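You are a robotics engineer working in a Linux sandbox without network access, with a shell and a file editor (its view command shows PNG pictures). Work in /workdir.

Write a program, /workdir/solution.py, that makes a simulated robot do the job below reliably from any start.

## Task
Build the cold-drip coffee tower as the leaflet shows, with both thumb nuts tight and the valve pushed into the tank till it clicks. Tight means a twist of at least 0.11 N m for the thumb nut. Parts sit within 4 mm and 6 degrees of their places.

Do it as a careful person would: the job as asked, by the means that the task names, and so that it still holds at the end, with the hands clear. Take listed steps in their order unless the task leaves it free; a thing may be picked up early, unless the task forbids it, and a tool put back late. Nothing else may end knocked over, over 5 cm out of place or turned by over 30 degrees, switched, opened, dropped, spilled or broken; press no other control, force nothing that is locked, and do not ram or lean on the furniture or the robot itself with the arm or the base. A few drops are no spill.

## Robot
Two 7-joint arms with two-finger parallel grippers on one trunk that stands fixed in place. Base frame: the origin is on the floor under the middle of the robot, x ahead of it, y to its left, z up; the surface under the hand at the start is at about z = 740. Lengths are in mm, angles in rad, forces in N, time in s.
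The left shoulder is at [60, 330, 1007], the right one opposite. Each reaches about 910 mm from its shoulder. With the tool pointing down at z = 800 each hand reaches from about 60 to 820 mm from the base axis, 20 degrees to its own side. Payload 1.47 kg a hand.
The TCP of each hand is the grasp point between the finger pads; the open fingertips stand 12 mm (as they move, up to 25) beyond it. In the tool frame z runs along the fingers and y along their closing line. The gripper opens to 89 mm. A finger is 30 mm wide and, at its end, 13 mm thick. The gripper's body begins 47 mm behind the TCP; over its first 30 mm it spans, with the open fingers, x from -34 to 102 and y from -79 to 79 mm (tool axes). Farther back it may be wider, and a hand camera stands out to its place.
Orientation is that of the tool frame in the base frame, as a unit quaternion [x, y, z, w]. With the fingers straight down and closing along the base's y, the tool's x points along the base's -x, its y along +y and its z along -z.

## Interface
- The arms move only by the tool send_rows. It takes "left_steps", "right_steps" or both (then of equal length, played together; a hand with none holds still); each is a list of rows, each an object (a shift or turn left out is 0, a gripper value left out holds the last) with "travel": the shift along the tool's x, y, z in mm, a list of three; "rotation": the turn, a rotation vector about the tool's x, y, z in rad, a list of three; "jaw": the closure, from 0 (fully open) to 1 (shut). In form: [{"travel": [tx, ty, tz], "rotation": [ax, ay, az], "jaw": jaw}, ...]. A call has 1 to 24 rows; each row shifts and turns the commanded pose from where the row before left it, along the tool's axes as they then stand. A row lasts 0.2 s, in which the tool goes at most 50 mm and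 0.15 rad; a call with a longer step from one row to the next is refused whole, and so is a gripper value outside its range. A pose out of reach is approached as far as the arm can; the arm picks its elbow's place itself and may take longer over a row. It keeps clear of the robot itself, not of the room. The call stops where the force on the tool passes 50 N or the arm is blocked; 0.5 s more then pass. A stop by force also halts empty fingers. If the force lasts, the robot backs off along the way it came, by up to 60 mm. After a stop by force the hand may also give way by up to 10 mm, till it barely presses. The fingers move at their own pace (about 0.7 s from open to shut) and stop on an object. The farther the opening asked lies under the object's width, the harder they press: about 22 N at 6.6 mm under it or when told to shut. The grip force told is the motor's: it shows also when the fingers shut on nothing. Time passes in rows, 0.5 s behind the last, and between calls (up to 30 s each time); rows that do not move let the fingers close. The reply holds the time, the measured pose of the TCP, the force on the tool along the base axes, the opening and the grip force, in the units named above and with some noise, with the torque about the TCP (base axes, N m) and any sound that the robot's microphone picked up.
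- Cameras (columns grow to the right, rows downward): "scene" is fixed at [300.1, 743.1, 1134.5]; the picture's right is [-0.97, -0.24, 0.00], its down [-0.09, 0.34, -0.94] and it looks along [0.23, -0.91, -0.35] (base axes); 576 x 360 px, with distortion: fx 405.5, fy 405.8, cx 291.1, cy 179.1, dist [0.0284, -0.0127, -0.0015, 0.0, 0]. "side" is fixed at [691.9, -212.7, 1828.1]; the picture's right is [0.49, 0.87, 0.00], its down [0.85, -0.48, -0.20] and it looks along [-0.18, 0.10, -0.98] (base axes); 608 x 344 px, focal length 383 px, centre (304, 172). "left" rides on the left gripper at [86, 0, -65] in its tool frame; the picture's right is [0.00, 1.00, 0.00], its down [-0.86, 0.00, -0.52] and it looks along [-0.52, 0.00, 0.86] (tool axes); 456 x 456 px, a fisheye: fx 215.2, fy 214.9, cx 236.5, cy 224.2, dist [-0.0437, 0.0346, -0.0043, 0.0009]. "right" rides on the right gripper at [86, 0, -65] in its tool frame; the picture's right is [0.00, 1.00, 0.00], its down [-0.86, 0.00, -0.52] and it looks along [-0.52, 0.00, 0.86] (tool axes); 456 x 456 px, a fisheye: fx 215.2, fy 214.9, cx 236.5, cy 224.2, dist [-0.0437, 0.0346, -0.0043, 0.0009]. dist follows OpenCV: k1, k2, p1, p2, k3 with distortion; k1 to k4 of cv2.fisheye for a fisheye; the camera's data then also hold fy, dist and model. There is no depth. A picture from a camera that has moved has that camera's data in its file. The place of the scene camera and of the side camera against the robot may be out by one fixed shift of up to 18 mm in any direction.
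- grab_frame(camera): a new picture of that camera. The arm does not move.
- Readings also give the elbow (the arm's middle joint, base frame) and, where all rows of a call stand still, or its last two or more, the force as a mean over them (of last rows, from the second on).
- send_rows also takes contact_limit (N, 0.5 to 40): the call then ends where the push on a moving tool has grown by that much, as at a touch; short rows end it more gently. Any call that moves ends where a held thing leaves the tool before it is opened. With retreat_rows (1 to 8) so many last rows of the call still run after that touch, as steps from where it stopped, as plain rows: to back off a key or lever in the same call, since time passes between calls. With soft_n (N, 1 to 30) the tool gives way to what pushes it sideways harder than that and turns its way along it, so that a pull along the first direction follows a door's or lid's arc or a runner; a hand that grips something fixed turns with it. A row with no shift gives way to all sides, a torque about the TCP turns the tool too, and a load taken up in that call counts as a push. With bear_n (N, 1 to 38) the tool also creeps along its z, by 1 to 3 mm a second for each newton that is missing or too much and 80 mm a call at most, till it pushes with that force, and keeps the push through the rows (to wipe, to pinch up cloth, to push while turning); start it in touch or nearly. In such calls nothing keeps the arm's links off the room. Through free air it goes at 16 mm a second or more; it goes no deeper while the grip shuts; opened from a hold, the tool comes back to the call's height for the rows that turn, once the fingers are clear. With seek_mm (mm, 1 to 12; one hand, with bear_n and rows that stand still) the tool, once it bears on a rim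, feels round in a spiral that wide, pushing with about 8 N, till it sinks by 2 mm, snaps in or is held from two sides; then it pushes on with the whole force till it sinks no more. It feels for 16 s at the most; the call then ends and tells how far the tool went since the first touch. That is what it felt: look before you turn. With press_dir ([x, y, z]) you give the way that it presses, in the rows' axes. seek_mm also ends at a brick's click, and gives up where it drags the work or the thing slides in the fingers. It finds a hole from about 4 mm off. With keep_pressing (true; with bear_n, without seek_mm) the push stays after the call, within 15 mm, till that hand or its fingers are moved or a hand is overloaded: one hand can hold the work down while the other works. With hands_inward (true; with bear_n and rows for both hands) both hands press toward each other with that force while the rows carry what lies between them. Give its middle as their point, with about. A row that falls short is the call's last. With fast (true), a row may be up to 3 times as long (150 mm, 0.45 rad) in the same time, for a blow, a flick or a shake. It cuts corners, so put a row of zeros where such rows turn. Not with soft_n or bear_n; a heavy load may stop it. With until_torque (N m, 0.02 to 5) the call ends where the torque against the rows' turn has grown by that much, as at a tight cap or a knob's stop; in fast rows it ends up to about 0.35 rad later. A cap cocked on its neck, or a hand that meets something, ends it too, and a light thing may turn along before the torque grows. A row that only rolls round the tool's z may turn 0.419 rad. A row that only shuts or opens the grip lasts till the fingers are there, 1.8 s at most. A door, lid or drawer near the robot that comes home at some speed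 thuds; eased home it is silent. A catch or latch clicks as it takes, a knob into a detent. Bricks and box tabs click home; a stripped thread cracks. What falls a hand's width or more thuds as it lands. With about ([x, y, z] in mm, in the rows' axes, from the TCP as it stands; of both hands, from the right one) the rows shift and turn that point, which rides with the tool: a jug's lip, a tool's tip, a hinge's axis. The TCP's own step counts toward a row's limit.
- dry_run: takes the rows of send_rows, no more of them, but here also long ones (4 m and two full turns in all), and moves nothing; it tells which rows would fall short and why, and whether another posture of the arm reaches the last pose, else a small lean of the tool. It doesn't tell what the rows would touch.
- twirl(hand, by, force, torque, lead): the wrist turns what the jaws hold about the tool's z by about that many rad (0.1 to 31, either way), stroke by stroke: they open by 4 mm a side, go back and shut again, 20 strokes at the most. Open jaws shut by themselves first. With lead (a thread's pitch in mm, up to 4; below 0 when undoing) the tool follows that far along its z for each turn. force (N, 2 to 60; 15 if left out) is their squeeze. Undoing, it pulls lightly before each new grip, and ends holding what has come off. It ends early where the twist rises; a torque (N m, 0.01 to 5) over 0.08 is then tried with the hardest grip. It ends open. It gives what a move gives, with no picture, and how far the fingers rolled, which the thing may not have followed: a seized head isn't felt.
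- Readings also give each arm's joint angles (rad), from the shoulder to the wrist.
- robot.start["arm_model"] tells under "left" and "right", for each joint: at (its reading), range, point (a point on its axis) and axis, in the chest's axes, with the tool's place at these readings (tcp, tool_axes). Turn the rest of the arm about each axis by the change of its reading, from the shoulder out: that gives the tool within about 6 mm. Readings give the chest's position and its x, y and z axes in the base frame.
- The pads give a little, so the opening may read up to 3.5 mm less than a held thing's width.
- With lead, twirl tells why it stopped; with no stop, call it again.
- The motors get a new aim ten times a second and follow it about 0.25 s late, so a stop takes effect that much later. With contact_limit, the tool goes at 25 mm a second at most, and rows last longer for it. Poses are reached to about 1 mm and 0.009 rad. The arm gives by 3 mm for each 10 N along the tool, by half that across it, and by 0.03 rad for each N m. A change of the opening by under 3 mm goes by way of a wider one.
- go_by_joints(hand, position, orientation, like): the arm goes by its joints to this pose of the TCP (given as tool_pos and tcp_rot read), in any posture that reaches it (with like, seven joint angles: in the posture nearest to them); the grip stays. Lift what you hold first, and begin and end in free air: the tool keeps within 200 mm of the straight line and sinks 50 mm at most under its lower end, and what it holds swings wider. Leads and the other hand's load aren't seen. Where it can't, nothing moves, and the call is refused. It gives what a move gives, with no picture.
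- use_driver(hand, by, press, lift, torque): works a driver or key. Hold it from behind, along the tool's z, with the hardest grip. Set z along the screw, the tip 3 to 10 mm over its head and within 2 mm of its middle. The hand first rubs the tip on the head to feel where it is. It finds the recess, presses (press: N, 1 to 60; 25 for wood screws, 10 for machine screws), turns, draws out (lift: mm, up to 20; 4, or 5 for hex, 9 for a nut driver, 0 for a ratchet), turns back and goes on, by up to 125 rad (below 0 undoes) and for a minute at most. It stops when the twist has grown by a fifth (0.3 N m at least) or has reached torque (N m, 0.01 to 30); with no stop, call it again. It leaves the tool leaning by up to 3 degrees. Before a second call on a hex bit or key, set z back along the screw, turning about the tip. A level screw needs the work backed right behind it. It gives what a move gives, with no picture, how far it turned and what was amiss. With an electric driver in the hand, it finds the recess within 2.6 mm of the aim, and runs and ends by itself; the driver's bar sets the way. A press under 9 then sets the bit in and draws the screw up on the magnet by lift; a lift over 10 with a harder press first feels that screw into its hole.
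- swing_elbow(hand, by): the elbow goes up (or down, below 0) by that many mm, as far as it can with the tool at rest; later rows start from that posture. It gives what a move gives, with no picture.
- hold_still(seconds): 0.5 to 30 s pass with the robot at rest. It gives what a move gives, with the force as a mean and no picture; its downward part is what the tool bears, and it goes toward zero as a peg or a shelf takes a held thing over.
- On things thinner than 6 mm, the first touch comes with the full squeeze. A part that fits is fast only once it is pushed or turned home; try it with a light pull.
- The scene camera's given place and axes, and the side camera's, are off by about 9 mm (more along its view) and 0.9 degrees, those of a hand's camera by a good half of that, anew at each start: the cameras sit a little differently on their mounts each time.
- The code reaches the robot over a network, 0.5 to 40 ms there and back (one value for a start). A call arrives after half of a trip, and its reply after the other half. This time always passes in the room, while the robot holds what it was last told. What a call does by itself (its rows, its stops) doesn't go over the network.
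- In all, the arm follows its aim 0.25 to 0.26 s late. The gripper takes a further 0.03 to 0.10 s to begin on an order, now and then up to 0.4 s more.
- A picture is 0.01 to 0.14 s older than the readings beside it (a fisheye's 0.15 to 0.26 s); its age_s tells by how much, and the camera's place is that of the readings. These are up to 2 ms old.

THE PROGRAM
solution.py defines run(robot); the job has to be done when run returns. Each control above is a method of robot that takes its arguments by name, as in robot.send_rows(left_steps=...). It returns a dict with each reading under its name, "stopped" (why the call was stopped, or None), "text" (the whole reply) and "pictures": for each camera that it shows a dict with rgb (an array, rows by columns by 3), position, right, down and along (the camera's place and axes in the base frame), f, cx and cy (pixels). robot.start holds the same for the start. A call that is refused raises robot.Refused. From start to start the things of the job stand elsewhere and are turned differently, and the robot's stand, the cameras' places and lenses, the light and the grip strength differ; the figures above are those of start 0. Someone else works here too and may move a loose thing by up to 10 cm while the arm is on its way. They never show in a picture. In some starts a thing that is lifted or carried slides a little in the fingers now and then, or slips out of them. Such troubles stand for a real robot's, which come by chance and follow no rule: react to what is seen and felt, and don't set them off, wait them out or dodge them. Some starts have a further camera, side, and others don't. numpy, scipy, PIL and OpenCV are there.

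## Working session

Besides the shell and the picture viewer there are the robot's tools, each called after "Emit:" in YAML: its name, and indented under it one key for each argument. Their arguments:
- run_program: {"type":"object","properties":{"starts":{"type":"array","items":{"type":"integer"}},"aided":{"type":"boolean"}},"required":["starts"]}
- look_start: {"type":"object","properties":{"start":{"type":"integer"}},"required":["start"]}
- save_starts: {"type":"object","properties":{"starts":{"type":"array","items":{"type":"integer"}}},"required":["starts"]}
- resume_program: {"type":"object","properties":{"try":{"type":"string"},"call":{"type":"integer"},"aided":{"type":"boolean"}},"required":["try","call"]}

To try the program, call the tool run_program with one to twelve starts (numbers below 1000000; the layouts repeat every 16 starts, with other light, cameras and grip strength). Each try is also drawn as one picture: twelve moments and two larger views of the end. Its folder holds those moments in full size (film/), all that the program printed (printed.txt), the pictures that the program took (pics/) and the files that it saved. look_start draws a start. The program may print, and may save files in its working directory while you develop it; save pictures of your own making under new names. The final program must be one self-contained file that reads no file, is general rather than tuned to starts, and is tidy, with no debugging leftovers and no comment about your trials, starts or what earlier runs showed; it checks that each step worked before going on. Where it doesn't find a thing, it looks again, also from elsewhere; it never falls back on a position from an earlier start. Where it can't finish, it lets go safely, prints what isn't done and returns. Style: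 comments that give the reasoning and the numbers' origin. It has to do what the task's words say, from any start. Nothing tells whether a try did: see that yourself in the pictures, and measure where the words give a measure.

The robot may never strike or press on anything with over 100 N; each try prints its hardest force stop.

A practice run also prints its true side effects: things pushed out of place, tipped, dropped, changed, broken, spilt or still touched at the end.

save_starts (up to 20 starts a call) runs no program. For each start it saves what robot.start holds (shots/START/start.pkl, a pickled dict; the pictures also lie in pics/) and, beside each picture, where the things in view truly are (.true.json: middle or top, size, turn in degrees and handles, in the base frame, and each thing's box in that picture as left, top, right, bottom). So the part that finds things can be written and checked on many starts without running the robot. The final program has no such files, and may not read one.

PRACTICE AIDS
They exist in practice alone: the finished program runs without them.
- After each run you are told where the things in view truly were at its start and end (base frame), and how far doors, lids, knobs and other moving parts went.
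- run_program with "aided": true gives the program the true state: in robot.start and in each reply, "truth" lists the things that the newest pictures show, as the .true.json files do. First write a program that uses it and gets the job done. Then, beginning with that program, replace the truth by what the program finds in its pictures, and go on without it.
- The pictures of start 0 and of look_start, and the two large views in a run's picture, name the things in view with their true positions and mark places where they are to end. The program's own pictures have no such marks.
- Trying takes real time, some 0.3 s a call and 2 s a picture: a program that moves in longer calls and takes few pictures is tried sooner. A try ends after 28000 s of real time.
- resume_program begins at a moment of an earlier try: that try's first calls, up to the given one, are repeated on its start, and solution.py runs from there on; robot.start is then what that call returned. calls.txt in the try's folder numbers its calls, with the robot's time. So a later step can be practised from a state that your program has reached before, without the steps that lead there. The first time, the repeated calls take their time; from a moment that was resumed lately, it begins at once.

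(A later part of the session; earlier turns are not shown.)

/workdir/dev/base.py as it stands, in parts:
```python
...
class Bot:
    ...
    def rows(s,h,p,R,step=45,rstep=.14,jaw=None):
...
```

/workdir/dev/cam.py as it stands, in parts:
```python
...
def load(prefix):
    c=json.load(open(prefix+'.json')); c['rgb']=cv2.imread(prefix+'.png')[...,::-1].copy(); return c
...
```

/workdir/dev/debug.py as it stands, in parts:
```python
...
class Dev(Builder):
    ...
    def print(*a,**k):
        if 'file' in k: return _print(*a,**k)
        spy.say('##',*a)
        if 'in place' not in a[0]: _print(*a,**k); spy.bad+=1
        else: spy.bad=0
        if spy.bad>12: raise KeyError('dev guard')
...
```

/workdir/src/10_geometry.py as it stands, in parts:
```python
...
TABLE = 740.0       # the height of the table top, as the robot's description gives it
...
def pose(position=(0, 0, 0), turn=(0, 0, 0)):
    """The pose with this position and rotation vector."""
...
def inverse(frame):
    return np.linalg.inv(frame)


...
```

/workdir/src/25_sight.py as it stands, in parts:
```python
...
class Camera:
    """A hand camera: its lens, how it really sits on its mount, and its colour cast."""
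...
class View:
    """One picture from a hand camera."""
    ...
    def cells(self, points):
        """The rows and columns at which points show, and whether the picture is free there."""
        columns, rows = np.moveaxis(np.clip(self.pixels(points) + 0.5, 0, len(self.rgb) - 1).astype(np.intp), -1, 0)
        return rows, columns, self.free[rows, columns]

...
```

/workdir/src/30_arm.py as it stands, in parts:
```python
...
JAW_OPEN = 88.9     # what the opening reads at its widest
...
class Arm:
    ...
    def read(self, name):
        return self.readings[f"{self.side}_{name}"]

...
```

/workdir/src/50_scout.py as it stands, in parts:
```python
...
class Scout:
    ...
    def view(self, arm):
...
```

```bash
cd /workdir; cat src/60_build.py
```

```text
# ------------------------------------------------------------------ building

TWIST = 0.16        # N m for the nuts: the 0.11 asked for, and twice the scatter of the torque reading
# Where a part doesn't go in at the measured place, it is tried on a spiral around it, with points about 1 mm
# apart. The spiral reaches 7 mm along the pads, where a load may have slid unseen, and 2 mm across them.
SPIRAL = sorted(((x + 0.6 * (y % 2), y, 0) for x in np.arange(-6, 7) * 1.2 for y in range(-2, 3)),
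                key=lambda point: math.hypot(point[0] / 2.5, point[1]))[:41]


def towed(frame, shift):
    """The rod that leads as the stand is pulled along by a shift, and its poses on the way (steps x 2).

    It swings in line behind that rod like a trailer, whose length is 120 mm or far more, as its end rubs on the table.
    """
    post, shares = max(POSTS, key=lambda x: x * frame[:3, 0] @ shift), np.linspace(1 / 8, 1, 8)[:, None]
    rod, ahead = carry(frame, np.array([[post, 0, 0]]))[0], post * frame[:3, 0]
    angle = math.atan2(np.cross(shift, ahead)[2], shift @ ahead)
    turns = 2 * np.arctan(math.tan(angle / 2) * np.exp(-shares * np.linalg.norm(shift) / [120, 1000])) - angle
    return post, pose(rod + shares[..., None] * shift, turns[..., None] * UP) @ pose(-rod) @ frame


class Builder(Scout):
    """Carries out the leaflet's steps."""

    def __init__(self, robot):
        super().__init__(robot)
        self.done = []

    def build(self):
        self.survey()
        self.persist(self.check_stand)
        for step in STEPS:
            if step in STEPS[:2]:       # later on, shelves are in the way of the fingers
                self.persist(self.bring_in_reach)
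            self.persist(self.carry_out, step)
            self.done.append(step)
            print(f"The {step.kind.name} is in place.")

    def carry_out(self, step):
        if len(self.tower) - 1 == len(self.done):
            self.mount(step)
        if step.kind is NUT:
            self.tighten(step, self.tower[-1])

    def persist(self, action, *arguments):
        """Tries an action again and again, with the hands and the world set right in between."""
        patience, upset = 9, False
        while patience > 0:
            try:
                if upset:
                    self.recover()
                return action(*arguments)
            except (Setback, self.robot.Refused) as setback:
                print(f"Setback: {setback}.")
                # A search of the whole table is long, and worth only one repeat.
                patience, upset = patience - (5 if isinstance(setback, Missing) else 1), True
        raise Setback("the same step has failed again and again")

    def recover(self):
        """Frees the hands after a setback, looks for what they have lost, and whether the tower was struck."""
        for arm in self.arms:
            if arm.load:
                self.put_down(arm)
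            elif arm not in self.parked:
                self.withdraw(arm)
            if arm.fallen:
                fallen, arm.fallen = arm.fallen, None
                self.find_again(fallen)
        self.check_stand()

    def withdraw(self, arm):
        """Backs an empty hand off along its fingers till it has room to open wide, and opens it."""
        backed = arm.tool @ pose(np.outer(np.arange(0, -280, -10), UP))
        rooms = self.world.room_for(backed, np.vstack([hand(arm.gap), hand(JAW_OPEN)]), (arm.fallen,))
        arm.aim = arm.tool
        arm.line(backed[np.minimum(rooms, GATE_ROOM).argmax()], 12)
        arm.open_to(JAW_OPEN)

    def seat_of(self, step, height):
        """The pose of a part at some height over its place, centred on the part that takes it in."""
        host = self.host_of(step)
        middle = carry(host.pose, np.array([[step.x, 0, TABLE + step.entry - host.pose[2, 3]]]))[0]
        return pose([*middle[:2], TABLE + height], heading_of(self.tower[0].pose) * UP)

    def host_of(self, step):
        return next(thing for thing in self.tower if thing.kind is step.host)

    def mount(self, step):
        """Takes a loose part to its seat, by way of a stop if need be, and checks that it sits there."""
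        loose = [thing for thing in self.world.of_kind(step.kind) if thing not in self.tower]
        part = loose[0] if loose else self.search(step.kind)
        for _ in range(4):
            arm, stop = self.take(part, self.seat_of(step, step.release))
            if stop is None:
                self.insert(arm, step)
                self.check_seat(arm, step, part, step.release if step.kind is NUT else step.seat)
                return self.tower.append(part)
            self.set_down(arm, [stop])
        raise Setback(f"the {step.kind.name} gets no nearer to its place")

    def take(self, part, seat):
        """Has a close look at a part and lifts it. Returns the arm, and the stop that it is bound for or None."""
        earlier, sought = [], [part]
        for _ in range(4):
            visit, stop = plan_way(self.world, self.arms, part, seat)
            if not visit:
                self.drag(part)
                raise Setback(f"no arm could take the {part.kind.name} from where it seemed to lie to its place")
            arm, before = visit.arm, part.pose
            self.go(arm, visit.empty, visit.empty_posture)
            views = self.glance(arm, part)
            # From one side alone a short cylinder that lies looks much like one that stands, so the views add up.
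            lost = [] if self.confirm(part, views + earlier) else [part]
            earlier = [] if lost else views + earlier[:3]
            lost += [thing for thing in self.strays(views) if thing not in sought]
            for thing in lost:
                self.find_again(thing, views)
                sought.append(thing)
            same = not lost and apart(before, part.pose) < 6 and before[:3, 2] @ part.pose[:3, 2] > math.cos(0.07)
            frames = turns_of(part.kind, part.pose)
            visit = same and best_visit(self.world, arm, part, frames, visit.hold, TAKING, slack=0.5)
            if visit:
                self.grasp(visit, part)
                return arm, stop
        raise Setback(f"the {part.kind.name} isn't seen twice in the same place")

    def drag(self, part):
        """Has a look at a part that no hold suits, and draws it 25 mm into the open under the shut fingers."""
        def visit_top():
            top = pose([*part.middle[:2], carry(part.pose, part.kind.skin)[:, 2].max()])
            return self.upright_visit(Thing(SPOT, top), 5.0, np.arange(24) * math.pi / 12)

        visit, before = visit_top(), part.pose
        if not visit:
            return self.find_again(part)
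        self.go(visit.arm, visit.empty, visit.empty_posture)
        views = self.glance(visit.arm, part)
        if not self.confirm(part, views):
            return self.find_again(part, views)
        visit = before[:3, 2] @ part.pose[:3, 2] > math.cos(0.3) and visit_top()
        if visit:
            shifts = circle(25, 0, 12)[:, :3]
            probes = part.middle + shifts[:, None] + circle(part.kind.size + 8, 0)[:, :3]
            rooms = self.world.clearance(probes.reshape(-1, 1, 3), 0.0, (part,), most=7.0).reshape(len(shifts), -1)
            # Of ways that are alike, the one toward the middle of the table is taken.
            shift = shifts[np.argmax(rooms.mean(1) + 0.01 * shifts @ unit(self.boards()[0][1] - part.middle))]
            self.reach_in(visit, 0.0)
            visit.arm.feel(shifted(visit.tool, -12 * UP), 2.5)
            visit.arm.line(shifted(visit.arm.aim, shift), 2.5, bear_n=3)
            self.withdraw(visit.arm)
            part.pose = shifted(part.pose, shift)
            self.find_again(part, self.glance(visit.arm, part))

    def reach_in(self, visit, gap):
        """Brings the open fingers from their gate to either side of a thing, feeling for anything in the way."""
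        arm = visit.arm
        self.go(arm, visit.empty, visit.empty_posture)
        arm.open_to(gap)
        arm.feel(visit.tool)
        if apart(arm.tool, visit.tool) > 5:
            self.world.dead_ends.append(visit.tool)
            raise Setback("the fingers met something on their way in")

    def grasp(self, visit, part):
        arm = visit.arm
        self.reach_in(visit, part.kind.width + TAKING)
        arm.open_to(0.0)
        # The opening reads up to 3.5 mm too little, and a part that isn't quite square to the pads a little more.
        if not -4 < arm.gap - part.kind.width < 3:
            width = arm.gap
            arm.open_to(part.kind.width + TAKING)
            self.world.dead_ends.append(visit.tool)
            raise Setback(f"the fingers shut to {width:.0f} mm, which is not the {part.kind.name}'s width")
        # The pads centre the part between them and square it with themselves.
        grip = inverse(visit.hold)
        grip[[0, 2], 3] += (inverse(arm.tool) @ visit.tool)[[0, 2], 3]
        arm.load, arm.grip = part, grip
        arm.line(visit.loaded, 8)

    def bring_over(self, arm, places):
        """Carries the load to the gate above the first of some places that its hold allows."""
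        for place in places:
            frames = turns_of(arm.load.kind, place)
            visit = best_visit(self.world, arm, arm.load, frames, inverse(arm.grip), LEAVING, slack=1.5)
            if visit:
                self.go(arm, visit.loaded, visit.loaded_posture)
                return visit
        raise Setback(f"the {arm.load.kind.name} can't be put in its place as it is held")

    def bring_to_tower(self, arm, step):
        # Fingertips that stand out below a load that has slid may keep it from the last of its way.
        return self.bring_over(arm, [self.seat_of(step, step.release + height) for height in (0, 2.5, 5)])

    def check_grip(self, arm, views):
        arm.grip = measure_grip(arm.load.kind, arm.grip, [view.from_hand() for view in views])

    def let_go(self, visit):
        arm = visit.arm
        part, arm.load = arm.load, None
        part.pose = arm.tool @ arm.grip
        arm.open_to(part.kind.width + LEAVING)
        arm.line(shifted(arm.aim, (visit.empty - visit.tool)[:3, 3]), 10)
        arm.open_to(JAW_OPEN)

    def set_down(self, arm, places):
        """Stands the load on the table or on a board."""
        # Where the fingertips stand out below a load that has slid, it has to drop the last of its way.
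        places = [shifted(place, height * UP) for height in range(0, 30, 4) for place in places]
        self.bring_over(arm, places)
        self.check_grip(arm, [self.view(arm)])
        visit, part = self.bring_over(arm, places), arm.load
        arm.feel(shifted(visit.tool, -2 * UP))
        self.let_go(visit)
        part.pose = visit.tool @ arm.grip

    def put_down(self, arm):
        """Gets rid of a load that can't go to its seat; one that would topple goes back where it came from."""
        free, origin = resting_places(self.world, self.arms, arm.load), [arm.load.pose]
        self.set_down(arm, free + origin if arm.load.kind in STEADY else origin + free)

    def insert(self, arm, step):
        """Measures the hold and the tower from just above it, and lowers the load into its place."""
        host, part = self.host_of(step), arm.load
        self.bring_to_tower(arm, step)
        try:
            for _ in range(2):
                views = self.glance(arm, host)
                self.check_grip(arm, views)
                stayed, visit = self.check_tower(arm, views, host), self.bring_to_tower(arm, step)
                if stayed:
                    break
            if step.kind is NUT:
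                self.feel_grip(visit, step)
                visit = self.bring_to_tower(arm, step)
            arm.clicked = False
            self.lower(visit, step)
            # The pads begin to slip on the valve's knob at about 15 N.
            for force in (8, 13):
                if step.kind is VALVE and not arm.clicked:
                    arm.feel(shifted(arm.aim, -8 * UP), force)
            self.let_go(visit)
        except Slip as slip:
            print(f"Setback: {slip}; it may have fallen into its place.")
            self.withdraw(arm)
            part.pose, arm.fallen = self.seat_of(step, step.release), None
        if step.kind is VALVE and not arm.clicked:
            raise Setback("the valve gave no click")

    def feel_grip(self, visit, step):
        """Corrects a nut's place in the fingers by setting it on the rod's end, 7 mm beside its bore.

        A nut sinks only 6 mm onto its rod, and its distance from the camera is about as much in doubt.
        """
        arm = visit.arm
        beside = shifted(visit.tool, 7 * visit.tool[:3, 1] + (TABLE + step.entry - (visit.tool @ arm.grip)[2, 3]) * UP)
        arm.line(shifted(beside, 9 * UP), 6)
        touched = arm.feel(shifted(beside, -7 * UP))["stopped"]
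        nut = arm.tool @ arm.grip
        error, sight = TABLE + step.entry - nut[2, 3], unit(nut[:3, 3] - carry(arm.tool, CAMERA[None])[0])
        if touched and abs(error) > 1.5:
            way = UP + 7 * sight[2] * sight     # the variance is 7 times as great along the line of sight
            arm.grip = inverse(arm.tool) @ shifted(nut, error * way / way[2])
        arm.line(visit.loaded, 6)

    def lower(self, visit, step):
        """Lowers the load to its depth by feel: it gives way where it rubs, and tries elsewhere where it stands up."""
        arm, along = visit.arm, np.cross(visit.tool[:3, 1], UP)
        spiral = np.array(SPIRAL) @ [along, np.cross(UP, along), UP]
        depth = TABLE + step.entry - (visit.tool @ arm.grip)[2, 3]
        centre, point, least = np.zeros(3), 0, math.inf
        arm.line(shifted(visit.tool, (depth + 6) * UP), 6)
        for _ in range(2 * len(spiral)):
            offset = (arm.aim - visit.tool)[:3, 3] * [1, 1, 0] * math.isfinite(least)
            arm.feel(shifted(visit.tool, offset - 2 * UP))
            # A rim stops a part at its entry, and a shoulder at least 10 mm short.
            short = arm.tool[2, 3] - visit.tool[2, 3]
            if short < np.clip(depth / 2, 1.5, 7) or arm.clicked and step.kind is VALVE:
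                return
            if short < least - 4:       # it is a stage deeper in than before
                centre, point, least = offset, 0, short
            arm.call("hold_still", seconds=0.5)
            rub = np.array(arm.read("force")) * [1, 1, 0]
            if np.linalg.norm(rub) > 1.5:
                # The arm gives by 0.15 mm a newton; as much again makes some play.
                centre = offset + 0.3 * rub - spiral[point]
            elif point + 1 < len(spiral):
                point += 1
            else:
                break
            arm.line(shifted(arm.aim, 3 * UP))
            arm.feel(shifted(visit.tool, centre + spiral[point] + (short + 3) * UP))
        arm.line(shifted(arm.aim, (visit.loaded - arm.aim)[2, 3] * UP), 6)
        raise Setback(f"the {arm.load.kind.name} stops {short:.0f} mm above its place")

    def check_seat(self, arm, step, part, height):
        """Looks whether a part sits at a height over its place, within the 4 mm and 6 degrees that are allowed."""
        part.pose = self.seat_of(step, height)
        views = self.glance(arm, part)
        self.check_tower(arm, views, self.host_of(step))
        others, results = [thing for thing in self.world.things if thing is not part], []
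        for guess in sorted({step.seat, step.release, step.entry}):
            trial = Thing(part.kind, self.seat_of(step, guess))
            fit([trial], views, others, (3, 3, 3, 0.05, 0.05, 0.05))
            # Upright sides match at any height, so the one that the arm has felt counts for a little more.
            results.append((certainty(trial, views, others, by_colour=False) * (1.15 if guess == height else 1), trial))
        mark, seen = likeliest(results)
        part.pose = seen.pose
        if mark < 0.6 * SURE:
            del self.tower[len(self.done) + 1:]
            self.find_again(part, views)
            raise Setback(f"the {part.kind.name} didn't stay in its place")
        off = apart(part.pose, self.seat_of(step, height))
        if off > 4 or lean_of(part.pose) > 6:
            raise Setback(f"the {part.kind.name} sits {off:.0f} mm and {lean_of(part.pose):.0f} degrees off its place")

    def upright_visit(self, thing, above, headings):
        """A visit straight from above, at one of some headings, with the fingertips so many mm over a thing's foot."""
        hold = pose((above + finger_tip(thing.kind.width)) * UP) @ TOOL_DOWN
        frames = pose(thing.pose[:3, 3], np.outer(headings, UP))
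        visits = [best_visit(self.world, arm, thing, frames, hold, LEAVING + 2, slack=0.5) for arm in self.arms]
        return min(filter(None, visits), key=lambda visit: visit.cost + 2 * (visit.arm in self.parked), default=None)

    def tighten(self, step, nut):
        """Turns a nut down its thread, of 1.5 mm pitch, till the twist is reached with the nut on the shelf."""
        for _ in range(2):
            visit = self.upright_visit(nut, 3.5, np.arange(24) * math.pi / 12)
            if not visit:
                raise Setback("no arm reaches the nut from straight above")
            arm = visit.arm
            if arm in self.parked:
                self.go(arm, visit.empty, visit.empty_posture)
                self.check_tower(arm, self.glance(arm, nut), nut)
        self.reach_in(visit, NUT.width + LEAVING + 2)
        # The nut takes four turns; each call makes two and a half.
        for _ in range(5):
            tight = "rose to the torque" in arm.call("twirl", hand=arm.side, by=15, torque=TWIST, lead=1.5)["text"]
            if tight:
                break
            # The tool follows the thread even where the nut doesn't; it must not come down on the shelf.
            arm.aim = arm.tool
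            arm.line(shifted(arm.aim, max(0.0, TABLE + step.seat + visit.hold[2, 3] - arm.aim[2, 3]) * UP))
        nut.pose = pose((arm.tool @ inverse(visit.hold))[:3, 3])
        self.withdraw(arm)
        self.check_seat(arm, step, nut, step.seat)
        if not tight:
            raise Setback("the nut doesn't get tight")

    def bring_in_reach(self):
        """Slides the stand nearer, as little as will do, if no arm could turn one of the nuts from straight above."""
        stand = self.tower[0]
        # The TCP is 297 mm over the table when the open fingers are well clear of a nut on its rod.
        nuts = pose([[x, 0, 297] for x in POSTS]) @ TOOL_DOWN

        def stretch(frames):
            return np.min([arm.stretch(frames[..., None, :, :] @ nuts) for arm in self.arms], 0).max()

        shifts = sorted(np.mgrid[-140:141:5, -140:141:5, 0:1].reshape(3, -1).T, key=np.linalg.norm)
        if stretch(stand.pose) > REACH - 5:
            if not any(stretch(towed(stand.pose, shift)[1][-1]) < REACH - spare and self.slide_stand(shift)
                       for spare in (20, 12, 6) for shift in shifts):
                print("There is no room to slide the stand nearer.")
            elif stretch(stand.pose) > REACH - 5:
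                raise Setback("the stand is still too far off")

    def slide_stand(self, shift):
        """Pulls the stand along by its leading rod, if its way is free."""
        stand = self.tower[0]
        post, way = towed(stand.pose, shift)
        # The base's outline is held 12 mm up, so that the table keeps its distance and a board doesn't.
        now, rooms = (self.world.room_for(shifted(frames, 12 * UP), STAND.balls(np.eye(4)), self.tower)
                      for frames in (stand.pose, way))
        if rooms.min() < min(now - 0.5, 11):
            return False
        place = pose([post, 0, 195])
        # The fingers close along the pull, so that they keep the stand from tipping.
        headings = math.atan2(shift[1], shift[0]) + np.array([-0.5, 0.5]) * math.pi
        visit = self.upright_visit(Thing(HANDLE, stand.pose @ place), 0.0, headings)
        if not visit:
            return False
        arm = visit.arm
        self.go(arm, visit.empty, visit.empty_posture)
        if not self.check_tower(arm, self.glance(arm, stand), stand):
            raise Setback("the stand was not where it had been")
        self.reach_in(self.upright_visit(Thing(HANDLE, stand.pose @ place), 0.0, headings) or visit, HANDLE.width + 9)
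        arm.open_to(0.0)
        # Pulled flat from that high up, it would ride on its front edge and veer; so that edge is lifted a little.
        start = arm.aim
        arm.line(shifted(start, 6 * UP), 2)
        arm.feel(shifted(start, shift + 6 * UP), 10)
        arm.line(shifted(arm.aim, -6 * UP), 2)
        stand.pose = shifted(stand.pose, (arm.tool - start)[:3, 3] * [1, 1, 0])
        arm.open_to(HANDLE.width + 9)
        self.withdraw(arm)
        self.check_stand()
        return True

    def finish(self):
        """Leaves the hands empty and out of the way, and tells what is not done."""
        for arm in self.arms:
            try:
                if arm.load:
                    self.put_down(arm)
                if arm not in self.parked:
                    self.withdraw(arm)
                    self.park(arm)
            except (Setback, self.robot.Refused) as setback:
                print(f"The {arm.side} hand can't be taken out of the way: {setback}.")
        left = [step.kind.name for step in STEPS if step not in self.done]
        print("Not done: " + ", ".join(left) + "." if left else "The tower is built.")


def run(robot):
    builder = Builder(robot)
    try:
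        builder.build()
    except (Setback, robot.Refused) as setback:
        print(f"Giving up: {setback}.")
    builder.finish()
```

```bash
cd /workdir; cat dev/debug.py; cat dev/rp.py; cat /tmp/r1.py; cat /tmp/r2.py; cat dev/ed.py; cat dev/lg.sh
```

```text
# ======================= development only
import pickle,time,os,sys,traceback
np.set_printoptions(precision=1,suppress=True,linewidth=200)
cv2.setNumThreads(1); FORCE=RESUME[3] if RESUME and len(RESUME)>3 else None
NAMES={'drip stand':STAND,'small carafe':CARAFE,'oak shelf':OAK_SHELF,'grounds chamber':CHAMBER,'filter disc':FILTER,'drip spreader':SPREADER,'black shelf':BLACK_SHELF,'thumb nut':NUT,'water tank':TANK,'drip valve':VALVE,'tank lid':LID,'glassware board':GLASS_BOARD,'shelf board':SHELF_BOARD,'tower leaflet':LEAFLET,'scrap tray':TRAY}
KN={k:n for n,k in NAMES.items()}
class Spy:
    def __init__(s,r,n0=0): s.r=r; s.start=r.start; s.Refused=r.Refused; s.n=n0; s.truth=[]; s.t=0; s.bad=0; s.views=[]; s.out=open('log.txt','w')
    def __getattr__(s,name):
        def f(**k):
            rep=getattr(s.r,name)(**k); s.n+=1; s.t=rep.get('time_s',s.t)
            if rep.get('truth'): s.truth=rep['truth']
            if name=='grab_frame': s.pic=rep['pictures'][k['camera']]
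            for l in rep['text'].split('\n'):
                if l.startswith(('heard','fingers rolled')) or l.startswith('stopped') and 'contact_limit' not in k: s.say('   ',name,l[:150])
            if name=='go_by_joints': s.say('    adopt')
            return rep
        return f
    def say(s,*a): print('%d %.0f'%(s.n,s.t),*a,file=s.out,flush=True)
def terr(spy,kind,frame):
    c=[t for t in spy.truth if NAMES.get(t['name']) is kind]
    if not c: return '?'
    m=frame[:3,:3]@kind.middle+frame[:3,3]; t=min(c,key=lambda t:np.linalg.norm(m-t['centre']))
    s='err %s tilt %.0f/%d'%(m-t['centre'],lean_of(frame),t['tilt'])
    if not kind.round: s+=' yaw %.1f'%((math.degrees(heading_of(frame))-t['yaw']+45)%90-45)
    return s
def things_of(b): return [(KN.get(t.kind),t.pose) for t in b.world.things]
log=[]; _appraise=appraise
def appraise(*a,**k):
    r=_appraise(*a,**k); log.append(r); return r
class Dev(Builder):
    def dump(s,tag,views,**k):
        s.nd=getattr(s,'nd',0)+1
        pickle.dump(dict(tag=tag,views=[v.raw for v in views],things=things_of(s),tower=[s.world.things.index(t) for t in s.tower if t in s.world.things],**k),open('d%03d_%s.pkl'%(s.nd,tag),'wb'))
    def view(s,arm):
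        v=super().view(arm); p=dict(s.robot.pic); p['rgb']=cv2.imencode('.png',p['rgb'])[1]
        v.raw=dict(pic=p,tool=v.tool,gap=v.gap,side=arm.side,mount=v.camera.mount,white=v.camera.white,truth=s.robot.truth,load=arm.load and (KN[arm.load.kind],arm.grip))
        s.robot.views.append(v); return v
    def travel(s,arm,target,posture):
        try: super().travel(arm,target,posture)
        finally:
            if np.abs(arm.joints-posture)[3:].max()>.5 or sweep(arm.tool,target)>7: s.robot.say('    astray',arm.side,np.array2string(arm.joints,precision=2),np.array2string(posture,precision=2),'%.1f'%sweep(arm.tool,target))
    def survey(s):
        if RESUME: return
        super().survey(); s.dump('survey',s.robot.views); T={}
        for v in s.robot.views:
            for t in v.raw['truth']: T[t['name'],round(t['centre'][0]/8),round(t['centre'][1]/8)]=t
        s.robot.truth=list(T.values()); s.robot.views.clear()
        for t in s.world.things: s.robot.say('survey',t.kind.name,t.middle.round(),terr(s.robot,t.kind,t.pose))
    def confirm(s,thing,views):
        s.dump('confirm',views,i=s.world.things.index(thing)); log.clear(); r=super().confirm(thing,views)
        s.robot.say('  confirm',r,len(views),[(round(float(m),2),round(lean_of(x.pose))) for m,x in log[:8] if m],terr(s.robot,thing.kind,thing.pose)); return r
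    def strays(s,views):
        r=super().strays(views)
        for t in r: s.robot.say('  stray',t.kind.name,terr(s.robot,t.kind,t.pose))
        return r
    def find_again(s,thing,views=()):
        s.robot.views.clear(); old=things_of(s); i=s.world.things.index(thing)
        try: super().find_again(thing,views)
        finally: s.dump('again',list(views)+s.robot.views,old=old,i=i)
        s.robot.say('  found again',thing.kind.name,thing.middle.round(),terr(s.robot,thing.kind,thing.pose))
    def check_grip(s,arm,views):
        s.dump('grip',views); g=arm.grip; super().check_grip(arm,views); k=arm.load.kind
        m=lambda G:G[:3,:3]@k.middle+G[:3,3]
        s.robot.say('  grip change',m(arm.grip)-m(g),np.degrees(turn_between(g,arm.grip)),'c %.2f'%certainty(Thing(k,arm.grip),[v.from_hand() for v in views],[]),terr(s.robot,k,arm.tool@arm.grip),'| prior',terr(s.robot,k,arm.tool@g))
    def check_tower(s,arm,views,host):
        s.dump('tower',views,i=s.world.things.index(host)); n=s.robot.n; r=super().check_tower(arm,views,host)
        s.robot.say('  tower',r,len(views),'RING' if s.robot.n>n else '','c %.2f'%max(certainty(t,views,s.world.things,False) for t in s.tower),terr(s.robot,STAND,s.tower[0].pose),'| host',terr(s.robot,host.kind,host.pose)); return r
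    def grasp(s,v,part):
        h=v.hold; s.robot.say('  grasp',v.arm.side,'slant %.0f'%math.degrees(math.atan2(-h[0,2],-h[2,2])),'roll %.0f'%math.degrees(math.asin(h[1,2])),'hold',h[:3,3],'cost %.1f'%v.cost,v.arm.joints)
        super().grasp(v,part); s.robot.say('  held gap',v.arm.gap)
    def set_down(s,arm,places):
        s.robot.say('  set down',places[0][:3,3]); super().set_down(arm,places)
    def let_go(s,v):
        s.robot.say('  let go: off plan',(v.arm.tool-v.tool)[:3,3],'pokes',getattr(v.arm,'pokes',[])); v.arm.pokes=[]; super().let_go(v)
    def feel_grip(s,v,step):
        g=v.arm.grip; super().feel_grip(v,step); s.robot.say('  felt grip',(v.arm.grip-g)[:3,3],v.arm.pokes); v.arm.pokes=[]
    def check_seat(s,arm,step,part,height):
        s.marks=[]; s.robot.views.clear()
        try: super().check_seat(arm,step,part,height)
        finally: s.robot.say('  seat','c %.2f'%certainty(part,s.robot.views[:3],s.world.things,False),terr(s.robot,part.kind,part.pose),'z %.1f'%(part.pose[2,3]-TABLE),'cpu %.0f'%time.process_time())
    def tighten(s,step,nut):
        s.checkpoint('tighten')
        try: super().tighten(step,nut)
        finally: s.robot.say('  nut',terr(s.robot,NUT,nut.pose),'z %.1f'%(nut.pose[2,3]-TABLE))
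    def checkpoint(s,name):
        s.robot.say('==',name); s.robot.views.clear()
        pickle.dump(dict(things=things_of(s),tower=[s.world.things.index(t) for t in s.tower],done=len(s.done),front=s.world.front,parked=[a.side for a in s.parked],
            cams=[(s.cameras[a].mount,s.cameras[a].white) for a in s.arms]),open('state%d.pkl'%s.robot.n,'wb'))
    def bring_in_reach(s):
        s.checkpoint('reach'); super().bring_in_reach()
    def mount(s,step):
        s.checkpoint(step.kind.name)
        if FORCE and step.kind.name in FORCE and not getattr(s,'forced',None)==step:
            s.forced=step; p=[t for t in s.world.of_kind(step.kind) if t not in s.tower][0]; a=p.middle; s.drag(p); s.robot.say('dragged',a,p.middle)
        return super().mount(step)
_play=Arm.play
def play(s,poses,**o):
    r=_play(s,poses,**o)
    if not s.load and 'contact_limit' in o and r['stopped']: s.robot.say('  met',r['stopped'][:90],(s.tool-poses[-1])[:3,3],np.degrees(turn_between(poses[-1],s.tool)),'F',s.read('force'),s.read('torque'),'gap',s.gap,'way',len(poses))
    if s.load and 'contact_limit' in o: s.pokes=getattr(s,'pokes',[])+[round(float((s.tool@s.grip)[2,3]-TABLE),1)]
    return r
Arm.play=play
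_print=print
def run(robot):
    global print
    spy=Spy(robot,RESUME[1] if RESUME else 0); t0=time.time()
    def print(*a,**k):
        if 'file' in k: return _print(*a,**k)
        spy.say('##',*a)
        if 'in place' not in a[0]: _print(*a,**k); spy.bad+=1
        else: spy.bad=0
        if spy.bad>12: raise KeyError('dev guard')
    if RESUME:
        st0=pickle.load(open('/workdir/shots/0/start.pkl','rb')); rep=robot.hold_still(seconds=0.5); spy.start={'arm_model':st0['arm_model'],**robot.start,**rep}
        spy.start['pictures']={c:robot.grab_frame(camera=c)['pictures'][c] for c in ('left','right')}; spy.n+=3
    b=Dev(spy)
    try:
        if RESUME:
            st=pickle.load(open('/workdir/runs/%s/state%d.pkl'%RESUME[:2],'rb'))
            b.world.things=[Thing(NAMES[n],p) for n,p in st['things']]; b.tower=[b.world.things[i] for i in st['tower']]; b.done=list(STEPS[:st['done']]); b.world.front=st['front']
            b.parked={a for a in b.arms if a.side in st['parked']}
            for a,(m,w) in zip(b.arms,st['cams']): b.cameras[a].mount,b.cameras[a].white=m,w
            for step in STEPS[st['done']:RESUME[2]]:
                if step in STEPS[:2]: b.persist(b.bring_in_reach)
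                b.persist(b.carry_out,step)
                b.done.append(step)
        else: b.build()
    except (Setback,robot.Refused) as e: print('Giving up: %s'%e); spy.say(traceback.format_exc())
    except Exception: _print(traceback.format_exc()[-700:]); spy.say(traceback.format_exc()); return
    b.finish(); _print('sim %.0f real %.0f cpu %.0f'%(spy.t,time.time()-t0,time.process_time()))
"rebuilds the survey views of any run from its pics folder"
exec(open('/workdir/dev/dd.py').read())
import json
_r,_a=np.array([0,1.,0]),unit([-0.52,0,0.86]); NOM=np.eye(4); NOM[:3,:3]=np.array([_r,np.cross(_a,_r),_a]).T; NOM[:3,3]=CAMERA
def pics_of(run,count=None):
    cams={}; views=[]
    fs=[f for f in sorted(glob.glob('/workdir/runs/%s/pics/*_[lr]*.json'%run),key=lambda f:int(os.path.basename(f).split('_')[0])) if '/000_' not in f and 'true' not in f]
    for f in fs[:count]:
        p=json.load(open(f)); p['rgb']=cv2.imread(f[:-4]+'png')[...,::-1].copy(); s=f[:-5].split('_')[-1]
        cam=cams.setdefault(s,Camera(p))
        given=pose(p['position'],Rotation.from_matrix(np.array([p['right'],p['down'],p['along']]).T).as_rotvec())
        v=View(cam,p,given@inverse(NOM),JAW_OPEN); v.side=s; v.name=os.path.basename(f); views.append(v)
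    for s,cam in cams.items(): cam.calibrate([v for v in views if v.side==s][:6])
    for v in views: v.develop()
    return cams,views
exec(open('/workdir/dev/rp.py').read())
cams,views=pics_of('031_start91'); print([c.white for c in cams.values()])
for vs in views[:12],views:
    hints=square_hints(GLASS_BOARD,vs,[],WHOLE_TABLE); print(hints)
    print([(round(m,2),t.pose[:2,3],round(math.degrees(heading_of(t.pose)))) for m,t in recognise(GLASS_BOARD,hints[:8],vs,[])])
    for pts,share in agreement(GLASS_BOARD,vs,[],WHOLE_TABLE): S=share
rows=[[views[i].rgb for i in (7,9,28)],[np.dstack([(views[i].colours&SLATE>0)*255,(views[i].colours&DARK>0)*255,(views[i].colours&PAPER>0)*255]).astype(np.uint8) for i in (7,9,28)]]
im=np.vstack([np.hstack(r) for r in rows]); S=cv2.resize(S[::-1,::-1]*255,None,fx=2,fy=2); im=np.vstack([im,np.zeros((S.shape[0],im.shape[1],3))]); im[-S.shape[0]:,:S.shape[1]]=S[...,None]
save('a',cv2.resize(im,None,fx=.75,fy=.75,interpolation=cv2.INTER_AREA))
exec(open('/workdir/dev/dd.py').read())
rows=[]
for f in 'd027_tower','d032_tower','d033_tower':
    d,views,things=undump('031_start84/%s.pkl'%f); tower=[things[i] for i in d['tower']]; loose=[t for t in things if t not in tower]
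    print(f,[(t.kind.name,t.middle.round()) for t in loose if t.kind in SHELVES],tower[0].pose[:2,3],[(t['centre'],t['yaw']) for t in views[0].truth if t['name']=='drip stand'])
    trial=[Thing(t.kind,t.pose) for t in tower]
    print(' before',[round(certainty(t,views,trial+loose,False),2) for t in trial])
    fit(trial,views,trial+loose,FLAT,reaches=(5,3,2,1.2,1.2)); print(' fit',trial[0].pose[:2,3],[round(certainty(t,views,trial+loose,False),2) for t in trial])
    m,s=find_tower(tower,views,loose); print(' found',m,s.pose[:2,3])
    mv=s.pose@inverse(tower[0].pose); trial=[Thing(t.kind,mv@t.pose) for t in tower]; print('  ',[round(certainty(t,views,trial+loose,False),2) for t in trial])
    rows.append([draw(v,tower,tower[0].pose[:3,3]+120*UP,half=130,size=300) for v in views[:3]])
sheet('a',rows)
import re
def sub(f,a,b,n=1):
    p='/workdir/'+(f if '/' in f else 'src/'+f); s=open(p).read()
    assert s.count(a)>=1,(f,a[:60])
    assert n!=1 or s.count(a)==1,('many',f,a[:60])
    open(p,'w').write(s.replace(a,b))
def cut(f,a,b,new):
    "replaces from the start of a up to the start of b"
    p='/workdir/'+(f if '/' in f else 'src/'+f); s=open(p).read()
    i=s.index(a); j=s.index(b,i) if b else len(s)
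    open(p,'w').write(s[:i]+new+s[j:])
for s in "$@"; do echo "=== $s"; grep -v -e '^  File' -e '^    ' -e ' survey ' -e 'is in place' -e '^Trace' -e '^$' -e '^Setback' /workdir/runs/$s/log.txt | uniq | cut -c1-190; done
```

```bash
cd /workdir; cat dev/dd.py; ls runs/031_start84 runs/031_start91; cat runs/031_start84/log.txt | tail -60
```

```text
"loads dumps of the dev build"
exec(open('/workdir/dev/t14.py').read().split("if __name__")[0])
def undump(path):
    d=pickle.load(open(path if path[0]=='/' else '/workdir/runs/'+path,'rb')); cams={}; views=[]
    for r in d['views']:
        p=dict(r['pic']); p['rgb']=cv2.imdecode(p['rgb'],1)
        cam=cams.setdefault(r['side'],Camera(p))
        if r['white'] is not None: cam.mount,cam.white=r['mount'],r['white']
        v=View(cam,p,r['tool'],r['gap']); v.truth=r['truth']; v.side=r['side']; v.load=r['load'] and Thing(NAMES[r['load'][0]],r['load'][1]); views.append(v)
    for v in views: v.develop(v.load)
    things=[Thing(NAMES[n],p) for n,p in d['things'] if n]
    return d,views,things
def sheet(name,rows):
    save(name,np.vstack([np.hstack(r) for r in rows]))
runs/031_start84:
calls.txt
d001_survey.pkl
d002_tower.pkl
d003_tower.pkl
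d004_tower.pkl
d005_confirm.pkl
d006_grip.pkl
d007_tower.pkl
d008_tower.pkl
d009_confirm.pkl
d010_grip.pkl
d011_tower.pkl
d012_tower.pkl
d013_confirm.pkl
d014_grip.pkl
d015_tower.pkl
d016_tower.pkl
d017_confirm.pkl
d018_grip.pkl
d019_tower.pkl
d020_tower.pkl
d021_confirm.pkl
d022_grip.pkl
d023_tower.pkl
d024_tower.pkl
d025_confirm.pkl
d026_grip.pkl
d027_tower.pkl
d028_grip.pkl
d029_tower.pkl
d030_confirm.pkl
d031_grip.pkl
d032_tower.pkl
d033_tower.pkl
d034_again.pkl
film
film.png
log.txt
pics
printed.txt
solution.py
state104.pkl
state143.pkl
state180.pkl
state220.pkl
state258.pkl
state296.pkl
state333.pkl
state400.pkl

runs/031_start91:
calls.txt
film
film.png
log.txt
pics
printed.txt
solution.py
296 554   tower True 3  c 0.46 err [ 0.6  0.9 -0. ] tilt 0/0 yaw 0.4 | host err [0.9 0.8 0.2] tilt 0/0
296 554   seat c 0.37 err [ 0.6  0.5 -1.1] tilt 1/0 z 129.9 cpu 92
296 554 ## The filter disc is in place.
296 554 == drip spreader
305 570   confirm True 3 [(0.45, 0), (0.45, 0), (0.47, 0)] err [ 1.  -0.1  0.6] tilt 0/0
305 570   grasp right slant -0 roll 0 hold [-0.   0.  28.2] cost -10.1 [-0.2  0.2 -0.   2.3  0.   0.6 -2.9]
310 578   held gap 40.9
319 592   grip change [0. 0. 0.] [0. 0. 0.] c 0.05 err [-0.2  0.  -0.3] tilt 0/2 | prior err [-0.2  0.  -0.3] tilt 0/2
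319 592   tower True 3  c 0.45 err [ 0.8  0.6 -0. ] tilt 0/0 yaw 0.3 | host err [1.  0.5 0.1] tilt 0/0
322 598   let go: off plan [-0.6 -0.1 -2.4] pokes [174.1]
333 612   tower True 3  c 0.46 err [ 0.6  0.9 -0. ] tilt 0/0 yaw 0.5 | host err [0.9 0.9 0.1] tilt 0/0
333 612   seat c 0.43 err [0.2 0.7 0.7] tilt 1/0 z 173.0 cpu 97
333 612 ## The drip spreader is in place.
333 612 == black shelf
343 633   confirm True 3 [(0.39, 0), (0.42, 0), (0.39, 0)] err [-1.2 -0.1  0.5] tilt 0/0 yaw -0.5
343 633   grasp left slant -0 roll 0 hold [ 8.   0.  16.7] cost -7.1 [ 0.2  1.   0.   0.9 -0.   1.2 -2.2]
348 642   held gap 58.0
358 656   grip change [0. 0. 0.] [0. 0. 0.] c 0.30 err [ 0.1  0.  -0.1] tilt 0/0 yaw 0.4 | prior err [ 0.1  0.  -0.1] tilt 0/0 yaw 0.4
371 686 ## Setback: the stand is nowhere to be seen.
371 686   set down [650.5 137.3 760. ]
372 694     astray left [ 0.83  0.84 -0.68  1.51  0.58  1.    1.56] [ 0.39  0.71 -0.08  1.53  0.06  0.9   1.85] 1.5
374 695   grip change [0. 0. 0.] [0. 0. 0.] c 0.42 err [ 0.3  0.6 -0.4] tilt 0/0 yaw -0.3 | prior err [ 0.3  0.6 -0.4] tilt 0/0 yaw -0.3
375 698     astray left [ 0.84  0.85 -0.7   1.5   0.6   1.02  1.55] [ 0.39  0.71 -0.08  1.53  0.06  0.9   1.85] 0.9
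376 700   let go: off plan [-0.6 -0.   0.1] pokes [20.1]
389 725     adopt
400 738   tower True 6  c 0.52 err [-0.   0.7 -0. ] tilt 0/0 yaw 0.3 | host err [-0.   0.7 -0. ] tilt 0/0 yaw 0.3
400 738 == black shelf
410 759   confirm True 3 [(0.41, 0), (0.4, 1), (0.41, 0)] err [-0.8  0.3  0.5] tilt 0/0 yaw 0.5
410 759   grasp left slant -0 roll 0 hold [-0.   0.  15.7] cost -10.0 [ 0.4  0.7 -0.2  1.6  0.2  0.9 -2.2]
415 768   held gap 57.9
424 781   grip change [0. 0. 0.] [0. 0. 0.] c 0.26 err [-0.1  0.1  0.1] tilt 0/0 yaw -0.2 | prior err [-0.1  0.1  0.1] tilt 0/0 yaw -0.2
424 781   tower True 3  c 0.33 err [-1.1 -0.1 -0. ] tilt 0/0 yaw 0.7 | host err [-1.1 -0.1 -0. ] tilt 0/0 yaw 0.7
427 792   let go: off plan [ 1.   0.5 -0.4] pokes [224.6]
438 804   tower False 3  c 0.39 err [ 3. 11.  0.] tilt 0/0 yaw 1.1 | host err [ 3. 11.  0.] tilt 0/0 yaw 1.1
438 804 ## Looking for the black shelf again.
448 831     adopt
487 899     adopt
506 928     astray left [ 0.95  0.67 -0.98  1.07  0.55  1.64 -0.75] [ 0.39  0.5   0.01  1.1  -0.01  1.54 -0.48] 1.1
510 934     adopt
521 956     adopt
528 972     adopt
560 1048     adopt
595 1102     astray left [ 0.59  0.76 -0.81  0.83  0.53  1.71 -0.69] [ 0.23  0.66  0.01  0.84 -0.01  1.64 -0.48] 1.1
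599 1108     adopt
607 1116   seat c 0.17 err [ 3.1 10.8  1.4] tilt 1/0 yaw 0.5 z 225.9 cpu 152
607 1116 ## Setback: the black shelf is nowhere to be seen.
607 1116 ## Giving up: the same step has failed again and again
607 1116 Traceback (most recent call last):
  File "solution.py", line 2309, in run
    else: b.build()
          ~~~~~~~^^
  File "solution.py", line 1796, in build
    self.persist(self.carry_out, step)
    ~~~~~~~~~~~~^^^^^^^^^^^^^^^^^^^^^^
  File "solution.py", line 1818, in persist
    raise Setback("the same step has failed again and again")
<run_path>.Setback: the same step has failed again and again

611 1130     astray left [ 0.52 -0.98 -0.52  2.15 -0.45  1.87 -0.97] [-0.35 -0.74 -0.14  2.18 -0.09  1.69 -1.51] 3.6
611 1130 ## Not done: black shelf, thumb nut, thumb nut, water tank, drip valve, tank lid.
```

```bash
cd /workdir; export OMP_NUM_THREADS=1 OPENBLAS_NUM_THREADS=1; cat dev/t14.py | head -60; cat > /tmp/w1.py <<'E'
exec(open('/workdir/dev/rp.py').read())
table = np.mgrid[420:760:10, -600:500:10, TABLE:TABLE + 1].reshape(3, -1).T
import sys
for run in sorted(glob.glob('/workdir/runs/03[01]_*')):
    run=os.path.basename(run)
    fs=[f for f in sorted(glob.glob('/workdir/runs/%s/pics/*_[lr]*.json'%run),key=lambda f:int(os.path.basename(f).split('_')[0])) if '/000_' not in f and 'true' not in f][:12]
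    views=[];cams={}
    for f in fs:
        p=json.load(open(f)); p['rgb']=cv2.imread(f[:-4]+'png')[...,::-1].copy(); s=f[:-5].split('_')[-1]
        cam=cams.setdefault(s,Camera(p))
        given=pose(p['position'],Rotation.from_matrix(np.array([p['right'],p['down'],p['along']]).T).as_rotvec())
        v=View(cam,p,given@inverse(NOM),JAW_OPEN); v.side=s; views.append(v)
    for s in cams:
        colours = np.vstack([view.rgb[rows[free], columns[free]] for view in views if view.side==s for rows, columns, free in [view.cells(table)]]).astype(float)
        bright=np.median(colours[colours.sum(1) > np.percentile(colours.sum(1), 70)], axis=0)
        un=colours[colours.max(1)<250]
        cast=np.median(un[un.min(1)>=np.percentile(un.min(1),90)],axis=0)
        print(run,s,bright,'clipped %.2f'%(1-len(un)/len(colours)),cast,cast*(bright/cast).max(), (cast*(bright/cast).max()/bright).round(3)*100)
E
timeout 500 python /tmp/w1.py
```

```text
exec(open('/workdir/dev/data.py').read())
def err(th,T):
    c=[x for x in T if x.kind is th.kind]; 
    if not c: return 999,0,None
    if th.kind.round:
        # truth gives the middle of the bounding box
        p=carry(th.pose,th.kind.skin); m=th.middle
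        t=min(c,key=lambda x:np.linalg.norm(m-x.t['centre'])); return np.linalg.norm(m-t.t['centre']),lean_of(th.pose)-t.t['tilt'],t
    t=c[0]; d=np.degrees(heading_of(th.pose)-heading_of(t.pose)); per=360 if th.kind in(GLASS_BOARD,LEAFLET) else 180
    return apart(th.pose,t.pose),(d+per/2)%per-per/2,t
def draw(v,things,target,half=60,size=240):
    c=v.pose[:3,3]; a=unit(target-c); r=unit(np.cross(a,UP+[1e-3,0,0])); d=np.cross(a,r); D=np.linalg.norm(target-c)
    g=(np.arange(size)-size/2+.5)*2*half/size
    uv=v.pixels(target+g[None,:,None]*r+g[:,None,None]*d).astype(np.float32); im=cv2.remap(np.clip(v.rgb/v.camera.white*200,0,255).astype(np.uint8),uv,None,cv2.INTER_CUBIC)
    for th in things:
        e=carry(inverse(th.pose),c[None]); o,sh=th.kind.outline(e[None]); ok=sh[0]&~th.kind.hides(o[0,:,:3],e)
        for p in carry(th.pose,o[0,ok,:3])-c:
            p=p*D/(p@a); cv2.circle(im,(int((p@r/half+1)*size/2),int((p@d/half+1)*size/2)),1,(0,255,0),-1)
    return im
if __name__=='__main__':
  for i in map(int,sys.argv[1:]):
    f=SURVEYS[i]; cams,views=load(f); T=true_things(views); found=[]; area=(240,-720,960,640); out=[]
    if f.split('/')[3][-2:] in ('20','28'): views=views[:18]
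    for k in (GLASS_BOARD,SHELF_BOARD,STAND,OAK_SHELF,BLACK_SHELF,LEAFLET,TRAY,VALVE,NUT,NUT,CHAMBER,CARAFE,TANK,LID,SPREADER,FILTER):
        t0=time.time(); log.clear(); 
        th=find(k,[v for v in views if v.tag=='high' or k.round],found,area if k.round else (area[0],-720,1000,720))
        if not th: out.append((k.name,f,0,0,999,0,0,0,9)); continue
        found.append(th); c=[m for m,x in log if x is th][0]; col=likeness(k,th.pose[None],best_views(th,views,found),found[:-1])[1][0]
        false=max([0]+[m for m,x in log if err(x,T)[0]>40])
        out.append((k.name,f,time.time()-t0,c,*err(th,T)[:2],false,col,max([0]+[m/c for m,x in log if err(x,T)[0]<40 and abs(err(x,T)[1])>10])))
        if k is SHELF_BOARD:
            P=np.vstack([carry(t.pose,t.kind.skin) for t in found]); area=(P[:,0].min()-50,P[:,1].min()-130,P[:,0].max()+130,P[:,1].max()+130)
    pickle.dump(out,open(f'/tmp/ev{i}.pkl','wb'))
030_start64 left [160. 161. 162.] clipped 0.00 [173. 175. 176.] [160.   161.85 162.77] [100.  100.5 100.5]
030_start64 right [162. 166. 168.] clipped 0.00 [179. 183. 185.] [162.55 166.18 168.  ] [100.3 100.1 100. ]
030_start65 left [164. 168. 168.] clipped 0.00 [174. 178. 178.] [164.22 168.   168.  ] [100.1 100.  100. ]
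030_start65 right [159. 162. 160.] clipped 0.00 [169. 173. 170.] [159.06 162.82 160.  ] [100.  100.5 100. ]
030_start67 left [137. 142. 137.] clipped 0.00 [143. 147. 143.] [138.14 142.   138.14] [100.8 100.  100.8]
030_start67 right [153. 158. 156.] clipped 0.00 [165. 170. 168.] [153.35 158.   156.14] [100.2 100.  100.1]
030_start68 left [156. 158. 149.] clipped 0.00 [164. 166. 157.] [156.1  158.   149.43] [100.1 100.  100.3]
030_start68 right [175. 167. 151.] clipped 0.00 [190. 180. 164.] [176.28 167.   152.16] [100.7 100.  100.8]
030_start69 left [193. 198. 201.] clipped 0.00 [208. 213. 216.] [193.56 198.21 201.  ] [100.3 100.1 100. ]
030_start69 right [161. 165. 166.] clipped 0.00 [172. 177. 179.] [161.   165.68 167.55] [100.  100.4 100.9]
030_start70 left [161. 155. 144.] clipped 0.00 [168. 162. 151.] [161.   155.25 144.71] [100.  100.2 100.5]
030_start70 right [161.5 157.  145. ] clipped 0.00 [171. 167. 154.] [161.5  157.72 145.44] [100.  100.5 100.3]
030_start71 left [151. 157. 150.] clipped 0.00 [161. 167. 160.] [151.36 157.   150.42] [100.2 100.  100.3]
030_start71 right [172. 170. 162.] clipped 0.00 [181.5 180.  170. ] [172.96 171.53 162.  ] [100.6 100.9 100. ]
030_start72 left [151. 149. 141.] clipped 0.00 [161. 160. 151.] [151.   150.06 141.62] [100.  100.7 100.4]
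030_start72 right [163. 160. 151.] clipped 0.00 [182. 179. 169.] [163.   160.31 151.36] [100.  100.2 100.2]
030_start74 left [148. 147. 140.] clipped 0.00 [156. 155. 148.] [148.   147.05 140.41] [100.  100.  100.3]
030_start74 right [155. 147. 135.] clipped 0.00 [167. 159. 146.] [155.   147.57 135.51] [100.  100.4 100.4]
030_start76 left [143. 136. 126.] clipped 0.00 [153. 144. 134.] [144.5  136.   126.56] [101.  100.  100.4]
030_start76 right [153. 152. 148.] clipped 0.00 [163. 162. 159.] [153.   152.06 149.25] [100.  100.  100.8]
030_start77 left [156. 154. 145.] clipped 0.00 [166. 164. 155.] [156.   154.12 145.66] [100.  100.1 100.5]
030_start77 right [168. 168. 159.] clipped 0.00 [183. 183. 173.] [168.19 168.19 159.  ] [100.1 100.1 100. ]
030_start79 left [144. 140. 126.] clipped 0.00 [156. 151. 138.] [144.64 140.   127.95] [100.4 100.  101.5]
030_start79 right [142. 140. 128.] clipped 0.00 [154.5 152.  141. ] [142.3  140.   129.87] [100.2 100.  101.5]
031_start80 left [160. 160. 150.] clipped 0.00 [169. 170. 159.] [160.   160.95 150.53] [100.  100.6 100.4]
031_start80 right [157. 157. 150.] clipped 0.00 [171. 172. 165.] [157.   157.92 151.49] [100.  100.6 101. ]
031_start82 left [152. 152. 140.] clipped 0.00 [160. 160. 148.] [152.  152.  140.6] [100.  100.  100.4]
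031_start82 right [164. 163. 152.] clipped 0.00 [179. 179. 167.] [164.   164.   153.01] [100.  100.6 100.7]
031_start83 left [153. 150. 142.] clipped 0.00 [159. 155. 148.] [153.87 150.   143.23] [100.6 100.  100.9]
031_start83 right [143. 137. 129.] clipped 0.00 [151. 145. 136.] [143.23 137.54 129.  ] [100.2 100.4 100. ]
031_start84 left [167. 159. 147.] clipped 0.00 [179. 171. 158.] [167.   159.54 147.41] [100.  100.3 100.3]
031_start84 right [161. 154. 138.] clipped 0.00 [175. 168. 152.] [161.   154.56 139.84] [100.  100.4 101.3]
031_start85 left [153. 151. 142.] clipped 0.00 [168. 165. 155.] [153.91 151.16 142.  ] [100.6 100.1 100. ]
031_start85 right [154. 148. 139.] clipped 0.00 [169. 163. 153.] [154.   148.53 139.42] [100.  100.4 100.3]
031_start86 left [163. 160. 151.] clipped 0.00 [176. 172. 163.] [163.72 160.   151.63] [100.4 100.  100.4]
031_start86 right [168. 158. 147.] clipped 0.00 [178. 167. 156.] [168.41 158.   147.59] [100.2 100.  100.4]
031_start88 left [141. 141. 136.] clipped 0.00 [151. 151. 145.] [141.63 141.63 136.  ] [100.4 100.4 100. ]
031_start88 right [147. 149. 146.] clipped 0.00 [159. 162. 158.] [147.   149.77 146.08] [100.  100.5 100.1]
031_start89 left [149. 144. 127.] clipped 0.00 [159. 154. 137.] [149.   144.31 128.38] [100.  100.2 101.1]
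031_start89 right [155. 151. 137.] clipped 0.00 [169. 164. 149.] [155.6  151.   137.19] [100.4 100.  100.1]
031_start90 left [141. 143. 136.] clipped 0.00 [152. 153. 145.] [142.57 143.5  136.  ] [101.1 100.4 100. ]
031_start90 right [133. 139. 138.] clipped 0.00 [149. 155. 153.] [134.39 139.8  138.  ] [101.  100.6 100. ]
031_start91 left [183. 166. 144.] clipped 0.00 [195. 177. 154.] [183.   166.11 144.52] [100.  100.1 100.4]
031_start91 right [255. 255. 240.] clipped 0.28 [231. 223. 201.] [275.82 266.27 240.  ] [108.2 104.4 100. ]
031_start93 left [130. 126. 113.] clipped 0.00 [138. 134. 120.] [130.   126.23 113.04] [100.  100.2 100. ]
031_start93 right [146. 140. 129.] clipped 0.00 [157. 151. 139.] [146.   140.42 129.26] [100.  100.3 100.2]
031_start94 left [155. 148. 137.] clipped 0.00 [165. 157. 145.] [155.9  148.34 137.  ] [100.6 100.2 100. ]
031_start94 right [160. 160. 151.] clipped 0.00 [174. 173. 164.] [160.92 160.   151.68] [100.6 100.  100.4]
```

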